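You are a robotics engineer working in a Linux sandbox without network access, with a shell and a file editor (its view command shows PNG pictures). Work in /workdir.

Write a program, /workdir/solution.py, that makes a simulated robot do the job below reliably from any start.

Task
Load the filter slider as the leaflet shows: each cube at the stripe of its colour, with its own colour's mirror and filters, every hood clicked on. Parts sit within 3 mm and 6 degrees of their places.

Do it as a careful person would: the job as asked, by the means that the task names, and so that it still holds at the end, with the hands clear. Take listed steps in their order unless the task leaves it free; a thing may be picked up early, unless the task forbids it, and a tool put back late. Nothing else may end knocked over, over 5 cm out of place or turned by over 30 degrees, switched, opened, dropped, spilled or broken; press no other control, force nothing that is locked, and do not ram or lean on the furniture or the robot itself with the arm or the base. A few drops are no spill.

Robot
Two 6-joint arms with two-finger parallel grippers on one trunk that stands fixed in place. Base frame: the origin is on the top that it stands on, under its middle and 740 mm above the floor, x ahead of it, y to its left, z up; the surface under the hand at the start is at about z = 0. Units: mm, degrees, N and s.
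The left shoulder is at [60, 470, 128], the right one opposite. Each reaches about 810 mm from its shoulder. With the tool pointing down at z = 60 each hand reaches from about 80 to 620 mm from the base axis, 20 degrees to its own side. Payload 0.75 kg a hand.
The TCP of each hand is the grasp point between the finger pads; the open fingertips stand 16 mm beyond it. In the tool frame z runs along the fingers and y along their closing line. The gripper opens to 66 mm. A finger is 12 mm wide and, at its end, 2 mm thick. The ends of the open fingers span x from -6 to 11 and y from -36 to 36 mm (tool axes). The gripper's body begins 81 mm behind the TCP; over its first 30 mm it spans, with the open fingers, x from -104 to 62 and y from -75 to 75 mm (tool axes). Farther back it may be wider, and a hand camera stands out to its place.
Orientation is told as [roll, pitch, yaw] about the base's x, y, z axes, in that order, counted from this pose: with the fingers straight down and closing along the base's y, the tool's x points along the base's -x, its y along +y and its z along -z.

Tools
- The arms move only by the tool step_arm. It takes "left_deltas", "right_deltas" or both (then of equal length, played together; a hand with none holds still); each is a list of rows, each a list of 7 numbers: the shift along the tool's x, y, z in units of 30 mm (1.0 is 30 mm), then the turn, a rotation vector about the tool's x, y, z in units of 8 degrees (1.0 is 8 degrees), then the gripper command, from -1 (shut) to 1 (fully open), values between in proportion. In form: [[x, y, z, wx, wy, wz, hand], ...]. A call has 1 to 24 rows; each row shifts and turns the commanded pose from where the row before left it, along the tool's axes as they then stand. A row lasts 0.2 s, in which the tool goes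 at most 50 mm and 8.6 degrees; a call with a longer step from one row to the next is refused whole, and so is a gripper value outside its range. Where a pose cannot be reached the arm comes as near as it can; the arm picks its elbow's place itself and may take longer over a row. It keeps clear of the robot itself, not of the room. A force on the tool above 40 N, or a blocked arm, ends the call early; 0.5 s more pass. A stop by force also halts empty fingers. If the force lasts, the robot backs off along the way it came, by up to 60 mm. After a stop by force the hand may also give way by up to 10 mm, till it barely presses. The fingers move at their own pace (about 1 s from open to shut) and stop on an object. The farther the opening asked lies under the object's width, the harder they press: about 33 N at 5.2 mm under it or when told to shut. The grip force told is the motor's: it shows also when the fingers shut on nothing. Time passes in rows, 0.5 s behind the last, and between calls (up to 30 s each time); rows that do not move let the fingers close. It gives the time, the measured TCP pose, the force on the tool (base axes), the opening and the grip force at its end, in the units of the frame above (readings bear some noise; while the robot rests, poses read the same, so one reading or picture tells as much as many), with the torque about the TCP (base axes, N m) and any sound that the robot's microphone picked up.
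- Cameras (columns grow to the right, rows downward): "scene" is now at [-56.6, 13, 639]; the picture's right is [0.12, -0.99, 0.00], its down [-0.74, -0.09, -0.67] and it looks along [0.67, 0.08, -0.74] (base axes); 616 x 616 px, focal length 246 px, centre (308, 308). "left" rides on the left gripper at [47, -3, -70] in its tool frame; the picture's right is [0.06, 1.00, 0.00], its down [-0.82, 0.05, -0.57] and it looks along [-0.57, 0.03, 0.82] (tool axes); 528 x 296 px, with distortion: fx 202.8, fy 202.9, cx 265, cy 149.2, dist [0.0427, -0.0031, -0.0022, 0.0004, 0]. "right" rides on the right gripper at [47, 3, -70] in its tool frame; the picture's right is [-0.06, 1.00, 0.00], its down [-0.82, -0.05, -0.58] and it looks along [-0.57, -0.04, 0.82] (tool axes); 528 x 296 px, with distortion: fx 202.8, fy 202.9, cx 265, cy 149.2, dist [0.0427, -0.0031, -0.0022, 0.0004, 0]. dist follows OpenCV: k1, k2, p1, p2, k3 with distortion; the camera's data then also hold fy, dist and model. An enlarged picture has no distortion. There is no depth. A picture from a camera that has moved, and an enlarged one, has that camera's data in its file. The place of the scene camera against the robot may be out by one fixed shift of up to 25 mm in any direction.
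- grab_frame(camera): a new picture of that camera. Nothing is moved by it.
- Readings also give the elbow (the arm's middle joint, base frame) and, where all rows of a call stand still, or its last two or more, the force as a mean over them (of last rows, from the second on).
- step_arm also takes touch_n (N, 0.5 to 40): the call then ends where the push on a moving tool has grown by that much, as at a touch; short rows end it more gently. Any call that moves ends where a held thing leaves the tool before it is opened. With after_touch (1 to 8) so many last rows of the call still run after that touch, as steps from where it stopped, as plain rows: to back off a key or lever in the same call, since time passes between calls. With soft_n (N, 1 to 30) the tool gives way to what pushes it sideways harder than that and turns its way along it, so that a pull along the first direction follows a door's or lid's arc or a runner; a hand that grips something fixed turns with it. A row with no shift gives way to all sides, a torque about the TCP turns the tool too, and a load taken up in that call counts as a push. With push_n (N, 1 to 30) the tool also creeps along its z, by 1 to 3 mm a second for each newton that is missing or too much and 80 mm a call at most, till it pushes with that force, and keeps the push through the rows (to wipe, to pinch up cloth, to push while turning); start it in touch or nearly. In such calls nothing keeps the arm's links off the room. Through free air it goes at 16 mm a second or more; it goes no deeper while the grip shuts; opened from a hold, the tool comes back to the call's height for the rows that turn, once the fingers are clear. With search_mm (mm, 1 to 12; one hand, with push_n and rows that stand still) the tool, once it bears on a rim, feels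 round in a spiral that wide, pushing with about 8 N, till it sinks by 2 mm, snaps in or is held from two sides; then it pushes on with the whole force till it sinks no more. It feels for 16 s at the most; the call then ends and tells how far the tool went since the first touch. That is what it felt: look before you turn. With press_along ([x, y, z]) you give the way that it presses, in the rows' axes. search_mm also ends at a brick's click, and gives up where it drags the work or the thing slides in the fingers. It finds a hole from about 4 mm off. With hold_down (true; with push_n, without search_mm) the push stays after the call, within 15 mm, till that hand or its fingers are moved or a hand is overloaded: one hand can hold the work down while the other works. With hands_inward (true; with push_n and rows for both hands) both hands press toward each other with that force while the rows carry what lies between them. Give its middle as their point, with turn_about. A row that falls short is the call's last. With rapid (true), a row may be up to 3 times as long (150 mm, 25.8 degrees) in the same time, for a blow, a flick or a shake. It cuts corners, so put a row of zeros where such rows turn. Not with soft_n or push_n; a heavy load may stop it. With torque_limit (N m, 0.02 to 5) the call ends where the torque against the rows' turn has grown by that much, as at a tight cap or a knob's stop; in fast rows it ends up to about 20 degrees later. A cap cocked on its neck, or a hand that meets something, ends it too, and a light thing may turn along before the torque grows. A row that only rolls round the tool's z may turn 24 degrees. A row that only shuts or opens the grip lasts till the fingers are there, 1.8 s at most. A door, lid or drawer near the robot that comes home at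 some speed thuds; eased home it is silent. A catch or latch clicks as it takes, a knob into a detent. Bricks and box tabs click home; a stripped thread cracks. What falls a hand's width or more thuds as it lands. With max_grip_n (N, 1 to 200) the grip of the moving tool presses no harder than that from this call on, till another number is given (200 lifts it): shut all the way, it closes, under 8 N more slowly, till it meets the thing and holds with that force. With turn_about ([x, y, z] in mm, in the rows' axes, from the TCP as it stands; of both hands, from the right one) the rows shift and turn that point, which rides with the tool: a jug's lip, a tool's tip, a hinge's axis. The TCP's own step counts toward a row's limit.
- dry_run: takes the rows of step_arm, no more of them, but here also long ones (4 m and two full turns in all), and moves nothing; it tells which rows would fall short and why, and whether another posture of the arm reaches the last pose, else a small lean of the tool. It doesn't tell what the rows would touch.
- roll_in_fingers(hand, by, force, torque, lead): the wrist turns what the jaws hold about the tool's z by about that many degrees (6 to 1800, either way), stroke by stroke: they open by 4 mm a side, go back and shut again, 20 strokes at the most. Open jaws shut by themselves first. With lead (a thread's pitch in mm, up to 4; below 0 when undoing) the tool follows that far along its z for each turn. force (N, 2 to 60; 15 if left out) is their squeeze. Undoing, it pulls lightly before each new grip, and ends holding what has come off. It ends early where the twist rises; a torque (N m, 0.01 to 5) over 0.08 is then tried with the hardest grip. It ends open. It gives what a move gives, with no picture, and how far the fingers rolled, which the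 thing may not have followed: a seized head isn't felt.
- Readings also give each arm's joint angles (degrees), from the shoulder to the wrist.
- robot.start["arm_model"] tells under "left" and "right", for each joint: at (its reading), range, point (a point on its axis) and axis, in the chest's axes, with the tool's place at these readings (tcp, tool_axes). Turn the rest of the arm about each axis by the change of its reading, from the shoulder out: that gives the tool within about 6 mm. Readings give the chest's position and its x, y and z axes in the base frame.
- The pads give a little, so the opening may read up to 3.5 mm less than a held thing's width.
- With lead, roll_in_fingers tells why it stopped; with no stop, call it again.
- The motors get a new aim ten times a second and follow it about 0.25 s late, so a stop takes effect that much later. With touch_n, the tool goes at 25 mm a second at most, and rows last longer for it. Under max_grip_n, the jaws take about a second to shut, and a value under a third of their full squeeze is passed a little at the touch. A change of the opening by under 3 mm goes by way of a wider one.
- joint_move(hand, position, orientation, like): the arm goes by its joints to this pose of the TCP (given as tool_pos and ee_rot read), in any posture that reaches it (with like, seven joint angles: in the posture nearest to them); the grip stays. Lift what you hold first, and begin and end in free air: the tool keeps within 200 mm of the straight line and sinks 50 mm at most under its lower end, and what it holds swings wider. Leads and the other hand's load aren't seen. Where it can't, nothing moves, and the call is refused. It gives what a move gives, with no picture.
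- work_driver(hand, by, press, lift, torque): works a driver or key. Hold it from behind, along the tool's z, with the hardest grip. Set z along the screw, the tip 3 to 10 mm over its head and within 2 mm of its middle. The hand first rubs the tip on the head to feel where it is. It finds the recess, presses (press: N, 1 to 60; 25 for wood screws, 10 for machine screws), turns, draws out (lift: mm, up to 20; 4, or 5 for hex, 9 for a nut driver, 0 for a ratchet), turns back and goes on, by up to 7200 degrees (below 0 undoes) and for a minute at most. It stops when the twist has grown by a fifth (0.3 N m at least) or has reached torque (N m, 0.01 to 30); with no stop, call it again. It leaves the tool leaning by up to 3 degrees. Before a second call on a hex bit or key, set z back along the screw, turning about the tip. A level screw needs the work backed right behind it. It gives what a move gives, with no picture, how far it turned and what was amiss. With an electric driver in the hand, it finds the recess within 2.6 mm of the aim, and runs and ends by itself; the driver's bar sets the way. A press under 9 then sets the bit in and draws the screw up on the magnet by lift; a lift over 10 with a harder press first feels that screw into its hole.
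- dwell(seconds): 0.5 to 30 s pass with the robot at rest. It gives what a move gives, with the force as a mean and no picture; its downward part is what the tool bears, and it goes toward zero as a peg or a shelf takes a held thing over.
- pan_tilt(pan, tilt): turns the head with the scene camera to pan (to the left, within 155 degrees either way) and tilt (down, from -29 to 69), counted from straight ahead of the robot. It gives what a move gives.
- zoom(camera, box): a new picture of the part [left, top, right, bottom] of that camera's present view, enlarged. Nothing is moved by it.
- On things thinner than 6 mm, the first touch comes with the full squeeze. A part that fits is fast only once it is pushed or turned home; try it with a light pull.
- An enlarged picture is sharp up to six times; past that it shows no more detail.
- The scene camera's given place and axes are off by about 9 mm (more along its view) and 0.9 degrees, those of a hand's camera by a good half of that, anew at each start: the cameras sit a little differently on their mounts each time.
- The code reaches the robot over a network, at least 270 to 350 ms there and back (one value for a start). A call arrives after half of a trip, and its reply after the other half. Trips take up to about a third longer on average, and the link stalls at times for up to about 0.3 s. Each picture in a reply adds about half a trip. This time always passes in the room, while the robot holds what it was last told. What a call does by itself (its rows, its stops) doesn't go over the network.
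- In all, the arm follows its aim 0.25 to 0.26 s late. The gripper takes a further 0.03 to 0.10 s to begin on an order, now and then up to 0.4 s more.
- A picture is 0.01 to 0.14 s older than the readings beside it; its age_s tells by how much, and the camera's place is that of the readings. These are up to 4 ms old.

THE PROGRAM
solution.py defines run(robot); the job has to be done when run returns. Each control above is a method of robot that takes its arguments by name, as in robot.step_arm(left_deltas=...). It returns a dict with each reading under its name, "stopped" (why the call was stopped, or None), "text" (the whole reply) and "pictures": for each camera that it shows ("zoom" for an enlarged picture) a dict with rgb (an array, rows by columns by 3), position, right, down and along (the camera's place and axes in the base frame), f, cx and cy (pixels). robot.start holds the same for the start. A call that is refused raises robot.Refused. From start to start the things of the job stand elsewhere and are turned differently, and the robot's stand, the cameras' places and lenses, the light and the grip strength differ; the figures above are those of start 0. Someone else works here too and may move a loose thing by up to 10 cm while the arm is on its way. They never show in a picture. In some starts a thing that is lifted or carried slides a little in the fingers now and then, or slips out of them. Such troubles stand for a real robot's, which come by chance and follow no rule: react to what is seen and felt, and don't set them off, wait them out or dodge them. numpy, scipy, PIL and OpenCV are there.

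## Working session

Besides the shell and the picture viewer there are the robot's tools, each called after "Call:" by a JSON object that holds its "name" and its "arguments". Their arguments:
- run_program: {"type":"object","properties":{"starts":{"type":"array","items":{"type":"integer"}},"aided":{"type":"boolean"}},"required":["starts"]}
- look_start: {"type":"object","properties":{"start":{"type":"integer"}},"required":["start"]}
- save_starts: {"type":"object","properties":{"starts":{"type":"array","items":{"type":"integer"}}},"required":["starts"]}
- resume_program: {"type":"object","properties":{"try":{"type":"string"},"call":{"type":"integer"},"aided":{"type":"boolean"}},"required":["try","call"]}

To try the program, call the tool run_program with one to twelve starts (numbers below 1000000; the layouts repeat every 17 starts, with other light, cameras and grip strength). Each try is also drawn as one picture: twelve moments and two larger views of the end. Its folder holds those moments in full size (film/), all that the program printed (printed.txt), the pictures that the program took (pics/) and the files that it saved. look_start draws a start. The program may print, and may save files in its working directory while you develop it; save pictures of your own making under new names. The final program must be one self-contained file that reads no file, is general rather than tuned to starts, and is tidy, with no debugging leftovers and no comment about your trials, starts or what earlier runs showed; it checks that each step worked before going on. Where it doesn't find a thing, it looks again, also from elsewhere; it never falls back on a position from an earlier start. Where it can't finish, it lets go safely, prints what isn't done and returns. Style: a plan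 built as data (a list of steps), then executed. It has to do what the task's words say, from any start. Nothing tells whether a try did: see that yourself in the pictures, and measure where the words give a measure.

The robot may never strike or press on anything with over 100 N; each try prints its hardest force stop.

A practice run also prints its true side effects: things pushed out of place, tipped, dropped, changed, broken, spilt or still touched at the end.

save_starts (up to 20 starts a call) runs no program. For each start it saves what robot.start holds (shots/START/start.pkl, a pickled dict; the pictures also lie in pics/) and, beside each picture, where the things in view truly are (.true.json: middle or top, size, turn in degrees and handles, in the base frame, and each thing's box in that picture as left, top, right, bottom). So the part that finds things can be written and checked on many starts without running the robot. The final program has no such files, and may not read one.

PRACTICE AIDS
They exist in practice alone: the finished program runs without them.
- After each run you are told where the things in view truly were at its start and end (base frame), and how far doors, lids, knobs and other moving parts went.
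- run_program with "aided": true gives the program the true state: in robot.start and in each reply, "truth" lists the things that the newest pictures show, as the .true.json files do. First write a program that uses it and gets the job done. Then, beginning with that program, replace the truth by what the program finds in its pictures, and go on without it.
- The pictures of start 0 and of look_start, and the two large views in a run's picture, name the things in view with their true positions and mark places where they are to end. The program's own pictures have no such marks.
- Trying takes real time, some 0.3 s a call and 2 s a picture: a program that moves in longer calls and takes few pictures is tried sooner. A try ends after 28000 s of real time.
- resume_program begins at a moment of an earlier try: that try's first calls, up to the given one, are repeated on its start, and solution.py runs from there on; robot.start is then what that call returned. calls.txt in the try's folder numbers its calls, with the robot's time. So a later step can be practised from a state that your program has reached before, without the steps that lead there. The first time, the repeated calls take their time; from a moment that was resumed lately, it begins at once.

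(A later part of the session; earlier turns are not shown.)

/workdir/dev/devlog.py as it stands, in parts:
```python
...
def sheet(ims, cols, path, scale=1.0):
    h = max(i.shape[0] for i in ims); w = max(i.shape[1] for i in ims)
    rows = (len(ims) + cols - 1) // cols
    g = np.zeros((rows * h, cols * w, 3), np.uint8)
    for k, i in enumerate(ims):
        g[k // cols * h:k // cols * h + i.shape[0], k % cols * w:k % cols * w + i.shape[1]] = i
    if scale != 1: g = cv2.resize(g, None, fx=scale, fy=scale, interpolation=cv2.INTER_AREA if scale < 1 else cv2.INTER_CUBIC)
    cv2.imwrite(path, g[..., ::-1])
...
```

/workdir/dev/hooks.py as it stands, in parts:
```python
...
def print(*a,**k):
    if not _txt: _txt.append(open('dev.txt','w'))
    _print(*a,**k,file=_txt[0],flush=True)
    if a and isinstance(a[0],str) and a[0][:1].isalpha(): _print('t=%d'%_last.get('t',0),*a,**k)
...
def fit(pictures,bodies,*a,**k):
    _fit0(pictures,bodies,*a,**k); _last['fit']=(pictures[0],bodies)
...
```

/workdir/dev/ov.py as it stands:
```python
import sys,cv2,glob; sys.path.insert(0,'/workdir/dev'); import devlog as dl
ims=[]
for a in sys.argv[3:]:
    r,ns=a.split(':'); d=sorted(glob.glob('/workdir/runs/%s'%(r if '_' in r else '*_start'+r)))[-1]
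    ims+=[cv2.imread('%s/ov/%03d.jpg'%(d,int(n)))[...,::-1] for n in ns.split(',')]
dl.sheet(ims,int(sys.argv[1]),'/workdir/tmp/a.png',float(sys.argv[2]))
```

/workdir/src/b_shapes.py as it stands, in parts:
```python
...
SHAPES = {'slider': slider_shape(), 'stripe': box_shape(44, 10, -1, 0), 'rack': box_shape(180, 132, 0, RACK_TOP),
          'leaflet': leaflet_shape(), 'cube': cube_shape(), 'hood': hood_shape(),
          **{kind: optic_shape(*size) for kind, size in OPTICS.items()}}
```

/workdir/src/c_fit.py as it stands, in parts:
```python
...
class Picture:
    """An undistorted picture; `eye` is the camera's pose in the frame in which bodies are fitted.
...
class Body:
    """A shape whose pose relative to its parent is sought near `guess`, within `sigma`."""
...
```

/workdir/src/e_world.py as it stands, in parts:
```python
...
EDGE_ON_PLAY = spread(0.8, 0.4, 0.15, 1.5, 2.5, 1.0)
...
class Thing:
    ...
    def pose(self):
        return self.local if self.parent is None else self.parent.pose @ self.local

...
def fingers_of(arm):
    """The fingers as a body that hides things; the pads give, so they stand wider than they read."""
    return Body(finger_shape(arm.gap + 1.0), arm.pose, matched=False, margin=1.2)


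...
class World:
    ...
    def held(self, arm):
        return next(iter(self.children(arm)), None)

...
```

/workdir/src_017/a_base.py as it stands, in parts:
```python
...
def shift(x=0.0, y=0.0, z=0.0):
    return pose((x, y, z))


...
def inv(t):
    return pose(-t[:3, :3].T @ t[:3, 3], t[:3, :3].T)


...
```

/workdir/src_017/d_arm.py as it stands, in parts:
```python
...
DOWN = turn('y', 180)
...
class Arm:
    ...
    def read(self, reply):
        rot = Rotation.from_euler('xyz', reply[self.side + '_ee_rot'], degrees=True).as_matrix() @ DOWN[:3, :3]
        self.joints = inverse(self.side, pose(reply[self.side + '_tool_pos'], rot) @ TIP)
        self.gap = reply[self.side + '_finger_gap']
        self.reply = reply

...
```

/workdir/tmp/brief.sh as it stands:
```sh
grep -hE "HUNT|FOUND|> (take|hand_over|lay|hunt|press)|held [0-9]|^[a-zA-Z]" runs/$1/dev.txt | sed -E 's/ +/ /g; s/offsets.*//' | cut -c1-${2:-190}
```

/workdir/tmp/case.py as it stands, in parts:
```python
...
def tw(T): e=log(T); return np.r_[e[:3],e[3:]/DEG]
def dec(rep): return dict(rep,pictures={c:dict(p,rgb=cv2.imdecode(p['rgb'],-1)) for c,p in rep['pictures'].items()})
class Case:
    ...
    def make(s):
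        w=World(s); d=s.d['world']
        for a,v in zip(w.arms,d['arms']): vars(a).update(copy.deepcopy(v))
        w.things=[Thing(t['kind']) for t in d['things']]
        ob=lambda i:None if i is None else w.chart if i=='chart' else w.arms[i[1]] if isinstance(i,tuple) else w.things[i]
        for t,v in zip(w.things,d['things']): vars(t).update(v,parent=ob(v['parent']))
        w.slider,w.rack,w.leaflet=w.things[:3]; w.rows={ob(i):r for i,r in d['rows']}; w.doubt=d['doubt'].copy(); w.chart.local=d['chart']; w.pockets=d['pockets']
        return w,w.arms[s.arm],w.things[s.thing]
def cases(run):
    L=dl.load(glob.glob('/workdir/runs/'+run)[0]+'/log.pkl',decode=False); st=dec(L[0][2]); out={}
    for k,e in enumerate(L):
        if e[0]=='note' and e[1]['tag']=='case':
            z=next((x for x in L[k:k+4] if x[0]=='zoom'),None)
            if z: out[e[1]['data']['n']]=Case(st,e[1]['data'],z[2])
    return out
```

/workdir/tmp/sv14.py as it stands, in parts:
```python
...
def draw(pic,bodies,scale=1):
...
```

View /workdir/runs/018_start231/film.png

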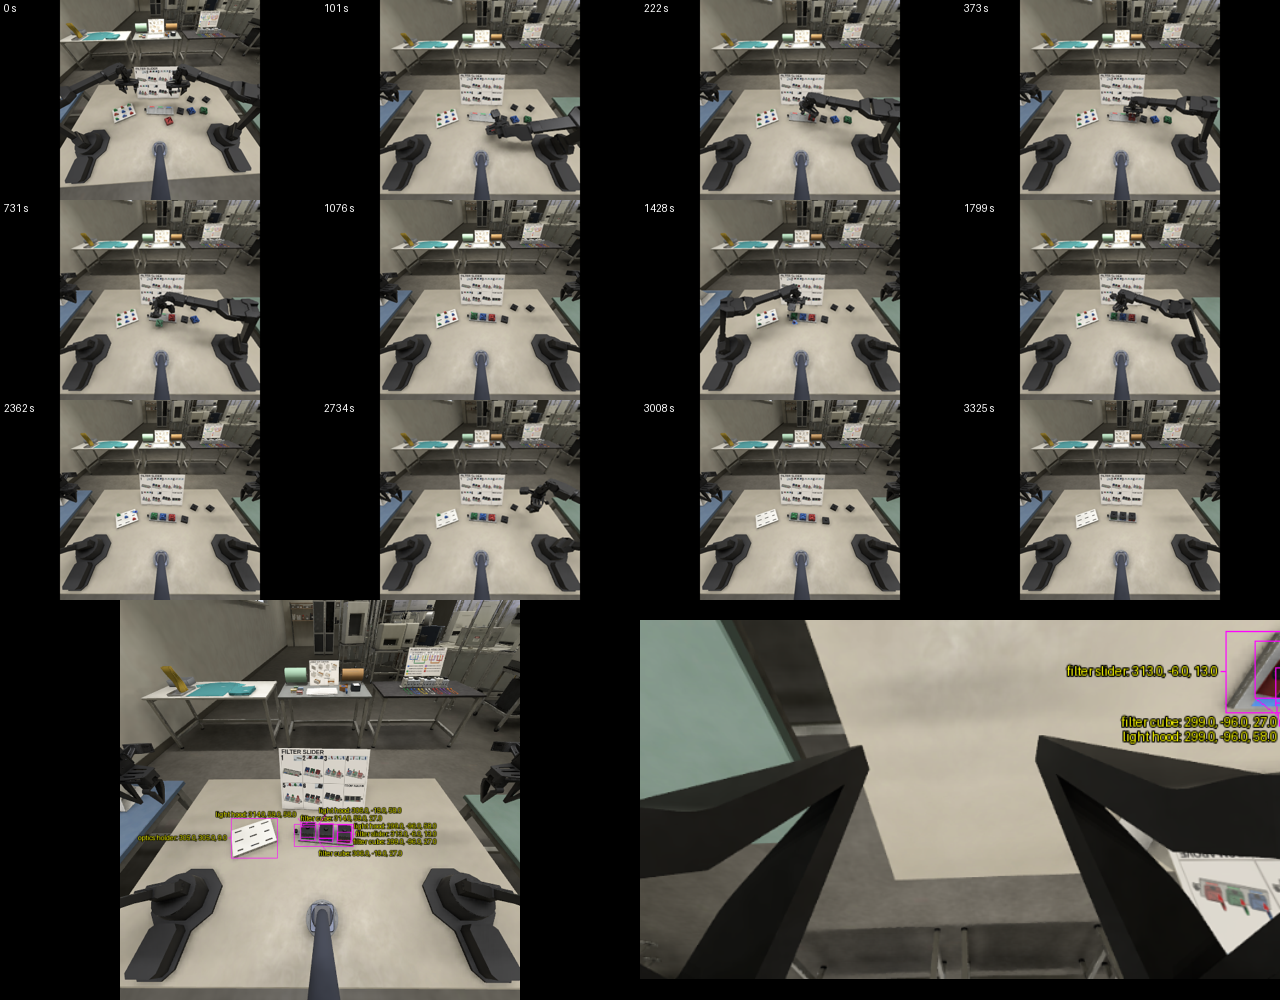

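```bash
cd /workdir; sh tmp/brief.sh 018_start231 170 | awk '/DROP/{p=1} p' | grep -v "^ held\|DROP"; ls -la --time-style=full-iso runs/018_start230/ runs/018_start231/ | grep -E "dev.txt|printed|film.png"; ls -la --time-style=full-iso runs/018_start231/ov | awk 'NR%25==4{print $7,$9}' | cut -c1-8,19-
```

```text
red cube: the right arm was stopped: FAKE: the held thing left the tool
red cube: the red cube does not show in its seat
 > hunt red cube t=183
 HUNT 9 [306.47 -99.64] 4 views 380/582=0.65 [304.58 -99.88 28.74] tilt 173 truth [([298.0, -97.0, 30.0], 173)] 76s
 FOUND red cube [ 306.78 -100.67 53.09] up [-0.01 0.13 -0.99]
 > take right red cube R[ 0. 1.8 6.2 -0. -0.3 1. ] w 56 t=221
 > hand_over right left red cube P[ 0. 0. 15.6 -0. -0.5 -0.8] w 56 t=271
 > lay left red cube t=311
 > take right red cube P[ 0. 0. 13. -0. -0. -1.] w 56 t=332
 > take right green cube P[ 0. 0. 13.7 0.1 0. -1. ] w 56 t=389
green cube: the right arm was stopped: FAKE: the held thing left the tool
 > hunt green cube t=427
 HUNT 31 [349.32 -23.63] 4 views 0/0=0.00 [ 0. 0. 18.] tilt 0 truth [] 47s
 HUNT 32 [ 313.15 -155.58] 4 views 1048/1506=0.70 [ 295.26 -149.63 33.99] tilt 57 truth [([293.0, -148.0, 35.0], 57)] 79s
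 FOUND green cube [ 296.8 -134.53 25.31] up [0.84 0.11 0.54]
 > take right green cube P[ 0. 0. 15.6 -0.5 0. -0.8] w 56 t=535
 > lay right green cube t=588
 > take left green cube P[ 0. 0. 13. -0. 0. -1.] w 56 t=611
green cube: the left arm was stopped: stopped in row 10 (left hand): the held thing left the tool; the commanded pose is now the measured one
 > hunt green cube t=654
 HUNT 41 [261.1 12.63] 5 views 1783/2238=0.80 [250.59 10.6 24.23] tilt 19 truth [([247.0, 12.0, 26.0], 19)] 101s
 FOUND green cube [256.31 9.81 7.43] up [ 0. -0.32 0.95]
 > take left green cube P[ 0. 0. 13.7 0. 0.1 -1. ] w 56 t=699
 > take right blue cube P[ 0. 0. 13. 0. 0. -1.] w 56 t=794
blue cube: the right arm was stopped: FAKE: the held thing left the tool
 > hunt blue cube t=839
 HUNT 56 [308.95 -83.03] 4 views 974/1353=0.72 [ 302.59 -108.36 62.12] tilt 0 truth [([300.0, -107.0, 63.0], 0), ([298.0, -96.0, 27.0], 0)] 89s
 FOUND blue cube [ 302.59 -108.36 43.12] up [0. 0. 1.]
 > take right blue cube P[ 0. 0. 13. -0. -0. -1.] w 56 t=879
 > take left red mirror P[ 0. 0. 35. -0. -0.4 -0.9] w 16 t=959
 > take left green mirror P[ 0. 0. 32.7 0. 0. -1. ] w 5 t=1036
green mirror: the left arm was stopped: FAKE: the held thing left the tool
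green mirror: the green mirror does not show in its seat
 > hunt green mirror t=1121
 HUNT 83 [354.27 325.34] 5 views 0/0=0.00 [ 0. 0. 22.] tilt 0 truth [] 28s
 HUNT 84 [320.97 61.06] 5 views 892/1250=0.71 [317.42 73.48 66.63] tilt 0 truth [([315.0, 73.0, 67.0], 0)] 57s
 FOUND green mirror [317.42 73.48 43.88] up [0. 0. 1.]
 > take left green mirror P[ 0. 0. 32.7 -0. 0. -1. ] w 5 t=1231
 > take left blue mirror P[ 0. 0. 32.7 0. 0. -1. ] w 5 t=1312
blue mirror: the left arm was stopped: FAKE: the held thing left the tool
 > hunt blue mirror t=1355
 HUNT 99 [269.08 56.14] 5 views 1135/1452=0.78 [261.92 49.69 8.6 ] tilt 97 truth [([260.0, 49.0, 10.0], 96), ([318.0, 62.0, 37.0], 0)] 59s
 FOUND blue mirror [268.78 70.43 12.44] up [ 0.41 0.91 -0.12]
 > take left blue mirror R[-1.3 -4.8 22. -0.3 -1. 0. ] w 44 t=1396
 > hand_over left right blue mirror R[ 0. 1.3 17.8 0. 0.3 1. ] w 34 t=1468
blue mirror: the blue mirror does not show where it was expected
 > hand_over left right blue mirror R[-8.2 0. 3.7 1. 0. -0.3] w 5 t=1515
blue mirror: the left arm was stopped: stopped in row 10 (left hand): the held thing left the tool; the commanded pose is now the measured one
 > hunt blue mirror t=1536
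 HUNT 108 [239.5 341.16] 4 views 0/0=0.00 [ 0. 0. 22.] tilt 0 truth [] 22s
 HUNT 109 [269.64 476.13] 5 views 1395/1528=0.91 [268.76 496.66 0.24] tilt 90 truth [([268.0, 494.0, 3.0], 90)] 9s
 FOUND blue mirror [290.3 501.12 2.5 ] up [-0. 1. -0.]
 > take left blue mirror R[-0. -2. 13. -0. -1. -0.] w 34 t=1633
 > hand_over left right blue mirror P[ 0. 0. 32.7 0. 0. -1. ] w 5 t=1677
blue mirror: the blue mirror does not show in its seat
 > hunt blue mirror t=1837
 HUNT 133 [239.38 341.43] 4 views 0/0=0.00 [ 0. 0. 22.] tilt 0 truth [] 21s
 HUNT 134 [311.41 -14.64] 5 views 651/1037=0.63 [310.78 -15.6 54.39] tilt 50 truth [([308.0, -18.0, 55.0], 50)] 51s
 FOUND blue mirror [323.94 -5.01 40.29] up [-0.77 -0. 0.64]
 > take right blue mirror P[ 0. 0. 34.7 0.4 0. -0.9] w 5 t=1932
 > take left red narrow filter P[ 0. 0. 35. 0. 0.4 -0.9] w 16 t=2048
 > take left green narrow filter P[ 0. 0. 32.7 0. 0. -1. ] w 6 t=2111
green narrow filter: the left arm was stopped: FAKE: the held thing left the tool
 > hunt green narrow filter t=2150
 HUNT 159 [191.33 170.67] 5 views 1251/1395=0.90 [185.83 188.4 1.56] tilt 90 truth [([184.0, 188.0, 3.0], 90)] 6s
 FOUND green narrow filter [202.33 173.85 3.07] up [-0. 1. -0.]
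 > take left green narrow filter R[-0. -2. 13. -0. -1. -0.] w 22 t=2190
 > hand_over left right green narrow filter P[ 0. 0. 34.1 -0.3 0. -1. ] w 6 t=2227
 > take left blue narrow filter P[ 0. 0. 33.4 -0.1 0. -1. ] w 6 t=2317
blue narrow filter: the left arm was stopped: FAKE: the held thing left the tool
 > hunt blue narrow filter t=2360
 HUNT 180 [365.35 221.45] 5 views 989/1272=0.78 [366.51 241.97 18.77] tilt 91 truth [([365.0, 242.0, 20.0], 90)] 38s
 FOUND blue narrow filter [368.22 220.04 21.04] up [-0. 1. -0.]
 > take left blue narrow filter R[-0. -1. 13. -0. -1. -0.] w 22 t=2399
 > hand_over left right blue narrow filter P[ 0. 0. 32.7 -0. 0. -1. ] w 6 t=2456
 > take left red wide filter P[ 0. 0. 34.1 -0.3 0. -1. ] w 6 t=2553
red wide filter: the left arm was stopped: FAKE: the held thing left the tool
 > hunt red wide filter t=2595
 HUNT 200 [248.33 92.7 ] 5 views 1182/1389=0.85 [255.77 92.26 20.54] tilt 0 truth [([255.0, 92.0, 22.0], 0)] 11s
 FOUND red wide filter [255.77 92.26 0. ] up [0. 0. 1.]
 > take right red wide filter P[ 0. 0. 34.1 0.3 0. -1. ] w 6 t=2637
 > take left green wide filter P[ 0. 0. 32.7 -0. 0. -1. ] w 6 t=2726
green wide filter: the left arm was stopped: FAKE: the held thing left the tool
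 > hunt green wide filter t=2779
 HUNT 215 [311.41 176.49] 5 views 1288/1458=0.88 [307.2 174.48 20.84] tilt 0 truth [([305.0, 174.0, 22.0], 0)] 14s
 FOUND green wide filter [307.2 174.47 0. ] up [0. 0. 1.]
 > take left green wide filter P[ 0. 0. 32.7 0. 0. -1. ] w 6 t=2820
 > take left blue wide filter P[ 0. 0. 32.7 0. 0. -1. ] w 6 t=2901
 > take right hood P[ 0. 0. 6.5 0. 0. -1. ] w 56 t=2962
red hood: the right arm was stopped: FAKE: the held thing left the tool
 > hunt hood t=3006
 HUNT 239 [ 277.79 -216.46] 4 views 935/960=0.97 [ 278.37 -215.17 16.97] tilt 0 truth [([277.0, -216.0, 19.0], 0)] 11s
 FOUND hood [ 278.36 -215.19 0. ] up [0. 0. 1.]
 > take right hood P[ 0. 0. 6.5 -0. -0. -1. ] w 56 t=3046
 > take right hood P[ 0. 0. 7.2 0.1 -0. -1. ] w 56 t=3126
green hood: the right arm was stopped: FAKE: the held thing left the tool
 > take right hood P[ 0. 0. 6.5 0. 0. -1. ] w 56 t=3241
The slider is loaded.
-rw-r--r--  1 agent agent     41078 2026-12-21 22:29:33.917723315 +0000 dev.txt
-rw-r--r--  1 agent agent   1126653 1970-01-01 00:00:00.000000000 +0000 film.png
-rw-r--r--  1 agent agent      1090 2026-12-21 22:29:33.917723315 +0000 printed.txt
-rw-r--r--  1 agent agent     49888 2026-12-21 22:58:38.749783450 +0000 dev.txt
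-rw-r--r--  1 agent agent   1141475 1970-01-01 00:00:00.000000000 +0000 film.png
-rw-r--r--  1 agent agent      1997 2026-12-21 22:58:38.749783450 +0000 printed.txt
21:40:22 001.jpg
21:47:31 026.jpg
21:58:33 051.jpg
22:04:46 076.jpg
22:15:17 101.jpg
22:23:03 126.jpg
22:29:25 151.jpg
22:35:31 176.jpg
22:43:13 201.jpg
22:48:45 226.jpg
22:54:18 251.jpg
```

```bash
cd /workdir; awk '/hand_over.*t=840/{p=1} /> insert/{if(p)exit} p' runs/018_start230/dev.txt | cut -c1-150; echo; awk '/hand_over.*t=1468/{p=1} /regroup/{if(p)exit} p' runs/018_start231/dev.txt | cut -c1-150; echo; awk '/hand_over.*t=1677/{p=1} /regroup/{if(p)exit} p' runs/018_start231/dev.txt | cut -c1-150
```

```text
  > hand_over left right blue narrow filter P[ 0.   0.  33.4  0.1  0.  -1. ] w 6  t=840
      104 see blue narrow filter 197/218 t 858 gap 22.4 F [-5.4, -5.2, -4.0]
      105 see blue narrow filter 4/5 t 865 gap 22.4 F [-3.5, -5.3, -2.7]
blue narrow filter: the blue narrow filter does not show where it was expected
  > regroup narrow filter blue t=873
     map [('slider', [291.0, 83.0, 0.0]), ('rack', [215.0, 309.0, 0.0]), ('leaflet', [491.0, 72.0, 0.0]), ('hood', [497.0, -348.0, 0.0]), ('hood', [45
  > hand_over left right blue narrow filter P[ 0.   0.  33.4  0.1  0.  -1. ] w 6  t=881
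       HELD change [-0.09 -0.17 -0.24  2.19  0.4   0.06] None
      106 see blue narrow filter 143/149 t 910 gap 22.4 F [-5.3, -4.9, -2.8]
      107 see blue narrow filter 196/216 t 914 gap 22.4 F [-6.4, -5.3, -5.1]
      108 see blue narrow filter 212/220 t 917 gap 22.4 F [-4.8, -7.3, -3.1]
       settle True 1s [-0.49 -0.24 -0.46  0.06  0.24 -0.07]
      109 see blue narrow filter 205/220 t 921 gap 22.4 F [-5.4, -6.4, -3.2]
       settle True 0s [0.63 0.67 0.48 0.01 0.16 0.15]
     held 110 held 119/134 [ 0.81 -0.15  0.64 -0.15  0.14  0.24] gap 5.2 offsets [-0.54 -0.83  1.19  3.44 -1.43 -2.14]

  > hand_over left right blue mirror R[ 0.   1.3 17.8  0.   0.3  1. ] w 34  t=1468
       HELD change [-0.05 -0.18 -0.13 -2.05 -0.13  0.06] None
      105 see blue mirror 33/48 t 1487 gap 43.9 F [-3.2, -6.0, -3.4]
      106 see blue mirror 75/123 t 1490 gap 43.9 F [-5.9, -6.2, -3.9]
      107 see blue mirror 35/96 t 1494 gap 43.9 F [6.6, 9.6, 3.4]
blue mirror: the blue mirror does not show where it was expected

  > hand_over left right blue mirror P[ 0.   0.  32.7  0.   0.  -1. ] w 5  t=1677
       HELD change [ 0.07 -0.61 -0.53  5.51  0.01  0.05] None
      115 see blue mirror 176/258 t 1694 gap 22.0 F [-5.1, -7.0, -3.0]
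      116 see blue mirror 165/247 t 1698 gap 22.0 F [5.6, 5.8, 3.1]
      117 see blue mirror 173/255 t 1701 gap 22.0 F [-4.2, -4.9, -2.1]
       settle True 1s [ 0.44  0.22  0.77 -0.06  0.21  0.55]
      118 see blue mirror 156/255 t 1704 gap 22.0 F [-5.1, -5.4, -3.3]
       settle True 1s [ 0.56 -0.63  0.13  0.19 -0.2  -0.08]
       HELD change [-0.55  0.22 -0.   -1.05  1.1  -1.13] 121/149 vs 107/163
     held 119 held 121/149 [-0.02  0.38  0.16 -0.76  1.19 -1.13] gap 3.9 offsets [ 0.2   0.57 -0.42 -0.42 -0.21 -0.11]
  > insert right blue mirror blue cube  t=1719
      120 see blue cube 350/414 117/142 124/165 t 1725 gap 3.9 F [-6.8, -12.9, -0.7]
      121 see blue cube 104/121 170/220 125/165 t 1729 gap 3.9 F [-8.4, -14.8, -0.1]
       lower miss [ 0.46  0.85  2.79  0.13 -0.09  0.09] t 1732 gap 3.9 F [-4.7, -6.5, 2.4]
       settle True 5s [ 0.21  0.46  1.39 -0.16 -0.1  -0.11]
       HELD change [ 0.2  -0.06 -0.01 -0.08 -1.13 -0.6 ] 121/143 vs 106/177
      122 see blue cube 96/112 149/202 110/177 t 1737 gap 3.9 F [2.9, 5.8, 7.8]
       settle True 10s [-0.17 -0.2   0.71  0.43 -0.98 -0.16]
       HELD change [ 0.08  0.08  0.02 -0.38 -0.15 -0.52] 104/145 vs 104/157
      123 see blue cube 88/103 137/196 111/154 t 1747 gap 3.9 F [-1.4, -0.9, 12.2]
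       lower miss [-0.05  4.85 13.94  0.57 -0.94  0.41] t 1751 gap 3.9 F [-12.0, -16.5, 19.2]
       HELD change [0.21 0.05 0.01 0.37 1.   0.  ] 46/100 vs 61/142
      124 see blue cube 79/97 179/233 62/143 t 1751 gap 3.9 F [-12.0, -16.5, 19.2]
       lower miss [-1.89  0.1  -8.54 -0.08  0.94  0.08] t 1755 gap 3.9 F [-3.7, -5.0, 1.7]
       settle True 7s [ 0.   -0.23  2.07  0.07  0.05 -0.13]
       HELD change [-0.35  0.2  -0.    0.85  0.23 -1.66] None
      125 see blue cube 94/104 167/210 121/169 t 1762 gap 3.9 F [9.5, 17.1, 0.9]
       settle True 9s [-0.07 -0.47  1.92 -0.17  0.4   0.08]
       HELD change [  3.41   1.75 -12.31   2.2    1.96  -1.3 ] 106/166 vs 87/166
      126 see blue cube 91/100 159/202 75/127 t 1771 gap 3.9 F [-0.8, -2.5, 1.6]
       settle False 12s [ 0.33 -0.72  0.97 -0.31  0.81  0.16]
       HELD change [ -9.24  -2.1  -11.2   -1.98   0.76   1.11] 128/234 vs 64/168
      127 see blue cube 83/100 169/225 105/190 t 1782 gap 3.9 F [7.1, 10.9, 0.7]
       settle True 4s [-0.57  0.34 -1.   -0.94 -0.21  0.07]
      128 see blue cube 105/129 214/269 107/166 t 1786 gap 3.9 F [0.0, 2.0, -0.3]
       lower miss [ 1.82  0.5   1.3   0.23 -0.3  -0.43] t 1790 gap 3.9 F [-2.4, -4.8, 0.8]
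       HELD change [ 5.76  0.97 -5.03  0.97 -5.15  0.29] 149/218 vs 95/165
      129 see blue cube 97/106 206/268 93/155 t 1790 gap 3.9 F [-2.4, -4.8, 0.8]
       lower miss [ 0.34  0.39  1.53  0.1  -0.14 -0.21] t 1793 gap 3.9 F [-9.4, -15.6, 0.6]
       lower miss [ 1.96  1.36  3.08  0.35 -0.52 -0.29] t 1796 gap 3.9 F [3.8, 8.2, 8.1]
  > inspect blue mirror t=1802
     SEAT None False 52/148 vs 23/82
      130 see_seated blue mirror 23/82 t 1806 gap 66.3 F [8.0, 12.9, 0.4]
     SEAT None False 58/149 vs 26/82
      131 see_seated blue mirror 26/82 t 1812 gap 66.3 F [-4.6, -11.2, -0.8]
     SEAT None False 64/146 vs 31/82
      132 see_seated blue mirror 31/82 t 1824 gap 66.3 F [-8.0, -12.3, -2.6]
blue mirror: the blue mirror does not show in its seat
```

```bash
cd /workdir; python dev/ov.py 3 0.62 230:104,105,106 231:105,106,107,121,123,124,125,126,127,128,129,130
```

```text
(no output)
```

View /workdir/tmp/a.png

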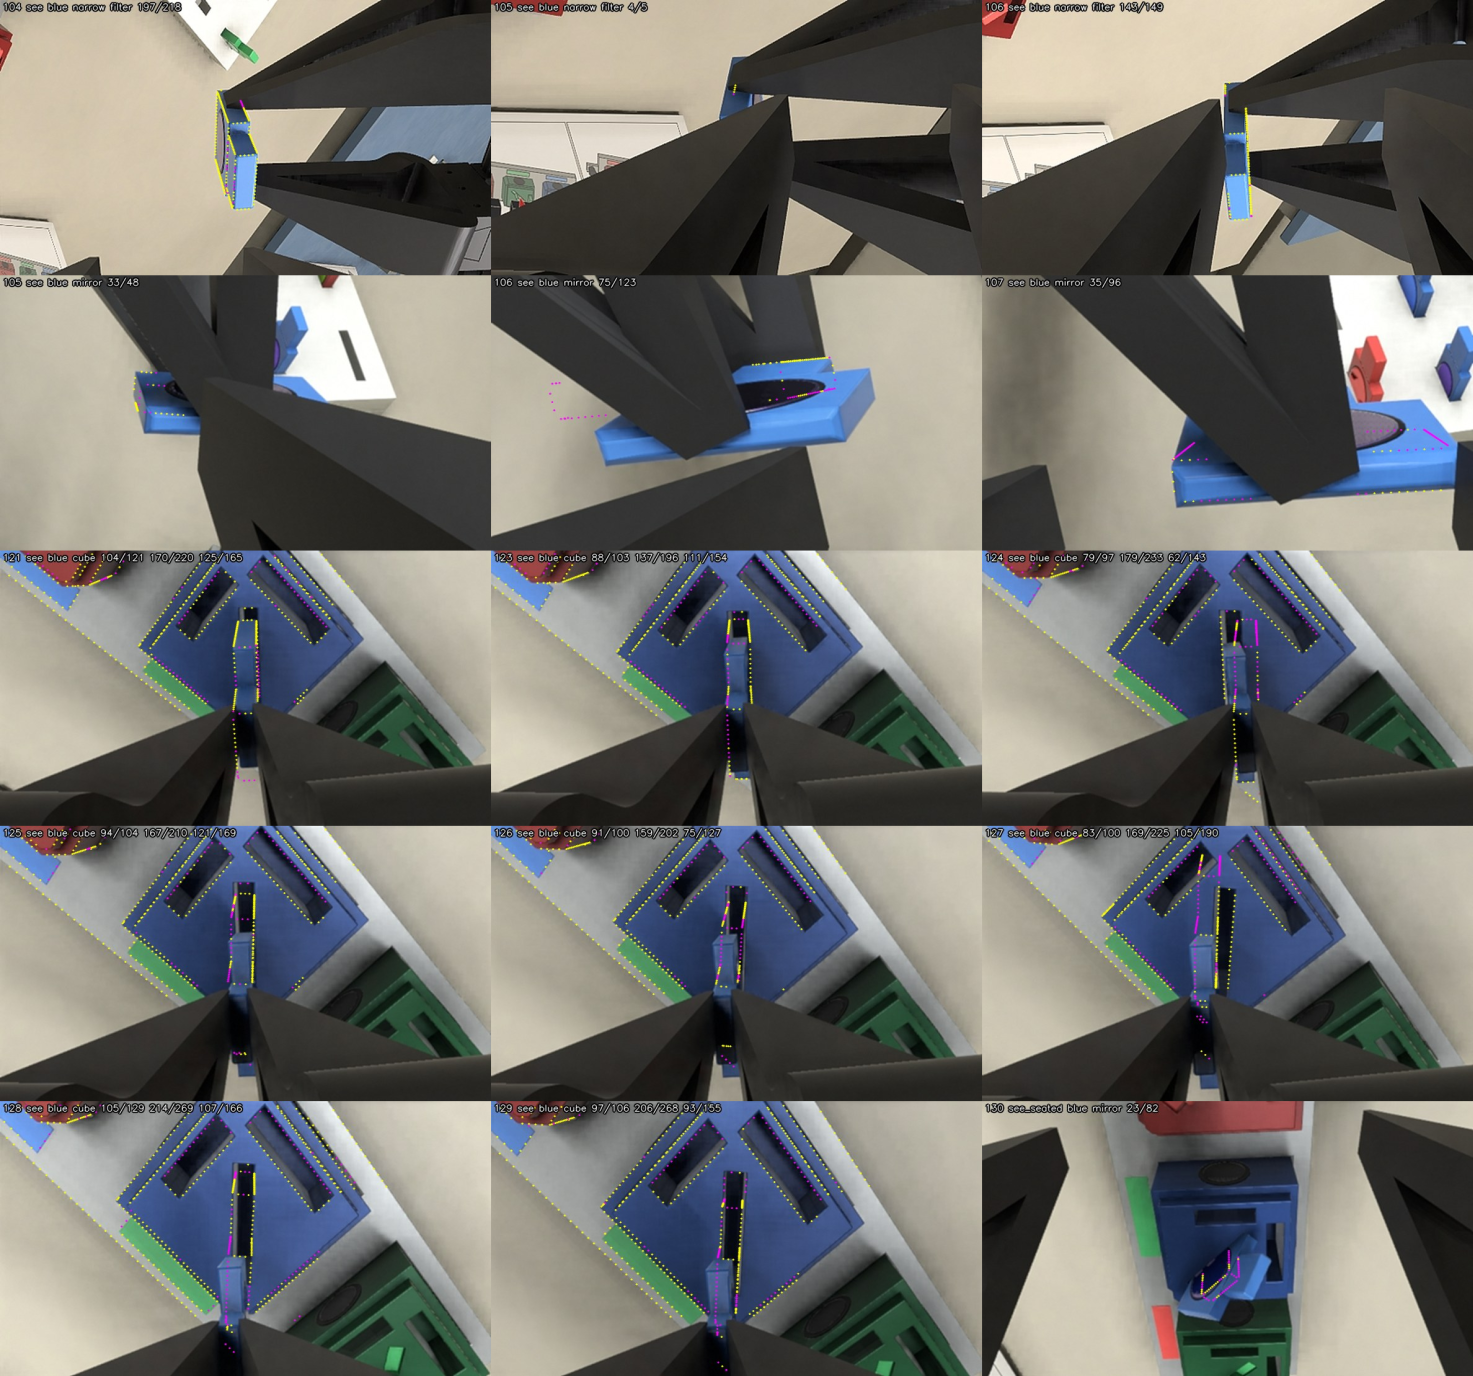

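```bash
cd /workdir; python dev/ov.py 2 0.9 231:118,119,120,121,122,123; grep -h "^     held" runs/016_*/dev.txt | awk '{for(i=1;i<=NF;i++) if($i=="gap") print $(i+1)}' | sort -n | uniq -c | head -20 | tr '\n' ' '
```

```text
      1 3.3       1 3.5       2 3.6       2 3.7       5 3.8       6 3.9       3 4.0       1 4.1       2 4.2       1 4.5       1 4.6       9 4.7      13 4.8      12 4.9       7 5.0       2 5.1       1 14.6       2 14.7       1 15.0       1 54.6 
```

View /workdir/tmp/a.png

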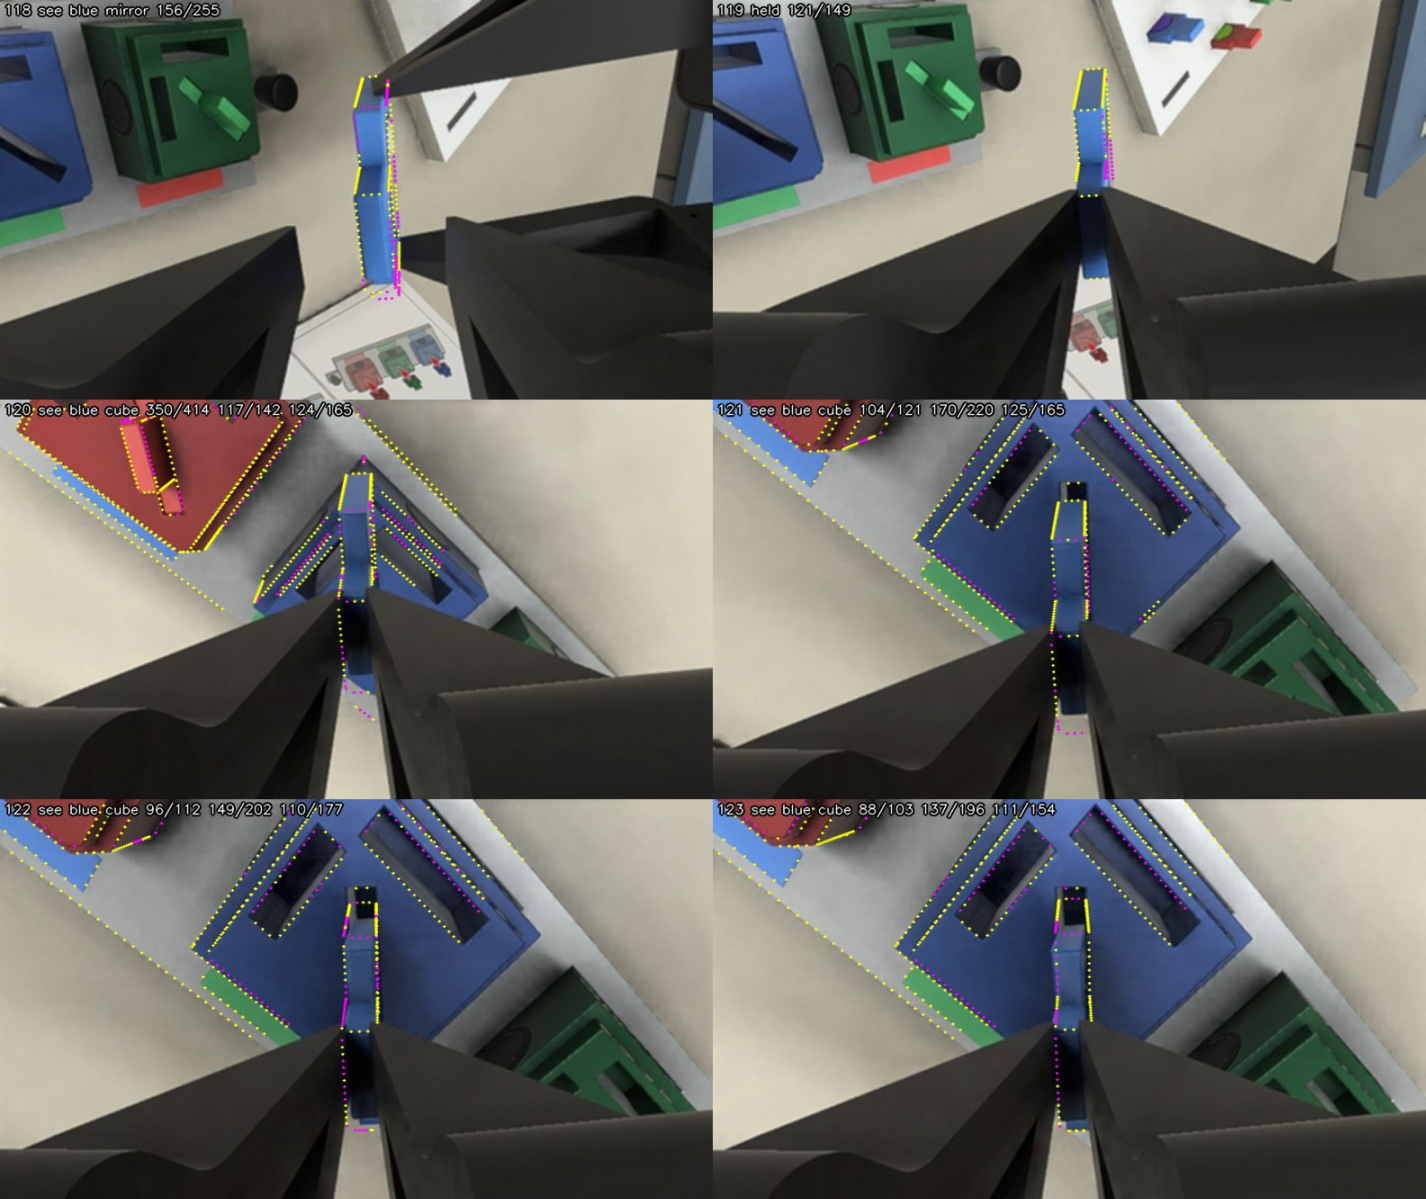

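```bash
cd /workdir; for f in runs/01[4-8]_*/dev.txt; do awk -v f=$f '/> take|> hand_over/{w=$NF; d=$0; sub(/ *> /,"",d); sub(/[PR]?\[.*\]/,"",d)} /HELD change/{s=$0; gsub(/[\[\]]/," ",s); n=split(s,a," "); m=0; for(i=3;i<=5;i++) if(a[i]>m||-a[i]>m) m=(a[i]>0?a[i]:-a[i]); r=0; for(i=6;i<=8;i++) if(a[i]>r||-a[i]>r) r=(a[i]>0?a[i]:-a[i]); if(m>2.2||r>4.5) print substr(f,6,12), d, a[3],a[4],a[5],"|",a[6],a[7],a[8], a[9],a[10],a[11]}' $f; done | sed 's/ \+/ /g' | cut -c1-150
```

```text
015_start200 take right green cube lean 0 w 56 t=108 0.15 -0.03 -6.43 | -0.18 -0.3 -0.2 322/383 vs 242/382
015_start201 take right red cube lean 0 w 56 t=17 -0.1 -0.03 -7.2 | -0.1 0.8 0.09 351/378 vs 131/389
015_start201 take right blue cube lean 16 w 56 t=185 -1.06 -0.45 -3.19 | 0.03 1.84 0.2 None 
015_start201 take right hood lean 0 w 56 t=867 0.02 -0.14 -2.32 | -0.59 0.02 0.24 None 
015_start202 take right blue cube lean 8 w 56 t=177 0.45 -0.19 -5.59 | -0.37 -1.04 0.03 326/382 vs 252/382
015_start202 take right hood lean 16 w 56 t=1131 -5.08 0.06 -2.37 | 0.25 -3.95 0.1 113/119 vs 37/116
015_start202 take right hood lean 16 w 56 t=1131 0.58 -0.03 -1.42 | -0.07 -4.63 0.09 None 
015_start202 take right hood lean 16 w 56 t=1131 0.21 0.02 -2.59 | -0.18 -3.26 0.09 None 
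015_start205 take left blue wide filter lean 0 w 6 t=829 -4.04 -0.23 -8.43 | -0.81 3.25 -2.13 121/127 vs 75/113
015_start205 take right hood lean 16 w 56 t=1153 0.03 1.16 -1.91 | -10.08 0.15 0.12 120/122 vs 46/131
015_start205 take left hood lean 0 w 56 t=1208 0.07 -0.04 -4.48 | -0.07 -0.49 -0.24 None 
015_start206 take left green narrow filter lean 8 w 6 t=506 3.32 0.31 -2.82 | 1.04 -6.74 0.72 84/106 vs 71/114
016_start209 take right red cube lean 16 w 56 t=18 -0.61 -0.39 -7.4 | -0.78 -1.21 0.12 296/373 vs 182/377
016_start209 take right hood lean 0 w 56 t=1351 -0.1 -0.07 -2.5 | -0.21 0.42 -0.21 None 
018_start230 take left red cube w 56 t=17 -0.02 -0.06 -6.02 | -0.57 -0. 0.02 334/417 vs 136/424
018_start231 take right green cube w 56 t=389 -0.36 -0.14 -7.02 | -0.32 0.72 -0.24 341/384 vs 125/397
018_start231 hand_over left right blue mirror w 5 t=1677 0.07 -0.61 -0.53 | 5.51 0.01 0.05 None 
018_start231 hand_over left right blue mirror w 5 t=1677 3.41 1.75 -12.31 | 2.2 1.96 -1.3 106/166 vs 87/166
018_start231 hand_over left right blue mirror w 5 t=1677 -9.24 -2.1 -11.2 | -1.98 0.76 1.11 128/234 vs 64/168
018_start231 hand_over left right blue mirror w 5 t=1677 5.76 0.97 -5.03 | 0.97 -5.15 0.29 149/218 vs 95/165
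018_start231 take right hood w 56 t=3126 0.18 -0.01 -4.84 | -0.04 -1.17 0.18 None 
```

```bash
cd /workdir; cat > tmp/sl.py <<'E'
exec(open('/workdir/tmp/case.py').read())
C=cases(sys.argv[1]); ims=[]
for n in eval(sys.argv[2]):
    c=C[n]; w,arm,t=c.make(); h=w.held(arm); pic=Picture(dec(c.z)['pictures']['zoom'],arm.pose@arm.mount); out=[]
    print(n,'tip in part',tw(inv(h.local)@DOWN))
    for dz in range(0,12,1):
        b=Body(SHAPES[h.kind],shift(z=-dz)@h.pose,EDGE_ON_PLAY); fit([pic],[b,fingers_of(arm)],(1.5,1,.7,.6)); out.append(b)
        print('   ',dz,'%d/%d'%(b.found,b.seen),tw(inv(b.guess)@b.pose))
    ims+=[draw(pic,[b,fingers_of(arm)],1.5)[:,200:600] for b in out[::3]]
dl.sheet(ims,4,'tmp/a.png',.9)
E
python tmp/sl.py 018_start231 120,121
```

```text
120 tip in part [-0.64 -0.82 32.52  0.76 -1.19  1.13]
    0 123/165 [-0.21  0.01 -0.    0.33 -0.22 -0.12]
    1 122/163 [-0.05  0.    0.    0.41  0.36  0.01]
    2 124/167 [ 0.17 -0.05  0.01  0.29 -0.47 -0.15]
    3 119/165 [ 0.33 -0.05  0.01  0.33 -0.19 -0.02]
    4 116/159 [ 0.51 -0.01  0.01  0.38  0.07  0.26]
    5 123/179 [ 0.86 -0.02 -0.    0.04 -2.27  0.28]
    6 126/168 [-0.13  0.   -0.    0.21  0.01 -0.03]
    7 112/161 [ 0.24 -0.    0.01  0.35  0.35  0.12]
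    8 109/151 [0.09 0.   0.01 0.46 1.42 0.15]
    9 116/167 [ 0.25 -0.05 -0.    0.28 -0.01 -0.11]
    10 112/165 [-0.03 -0.04  0.    0.36  1.23 -0.06]
    11 98/165 [ 0.09 -0.05 -0.    0.26 -0.01 -0.24]
121 tip in part [-0.28 -0.64 32.53  0.42 -0.96  1.28]
    0 124/165 [ 0.06 -0.07 -0.01 -0.2  -0.12 -0.08]
    1 119/165 [ 0.22 -0.12 -0.   -0.18  0.2  -0.07]
    2 125/168 [ 0.43 -0.16 -0.   -0.27 -0.39 -0.08]
    3 120/165 [ 0.59 -0.18  0.   -0.21 -0.09 -0.03]
    4 116/161 [ 0.75 -0.2   0.01 -0.18  0.22  0.09]
    5 116/171 [-0.33  0.32 -0.02  0.52 -0.08 -0.08]
    6 118/171 [ 0.02  0.17 -0.    0.13  0.3   0.37]
    7 113/160 [0.48 0.05 0.   0.14 0.53 0.51]
    8 110/151 [0.19 0.13 0.01 0.45 1.77 0.46]
    9 112/171 [-0.    0.3  -0.01  0.73 -0.78 -0.27]
    10 112/169 [ 0.06  0.28  0.    0.77 -0.17 -0.2 ]
    11 115/170 [-0.22  0.28 -0.    0.86  1.09 -0.22]
```

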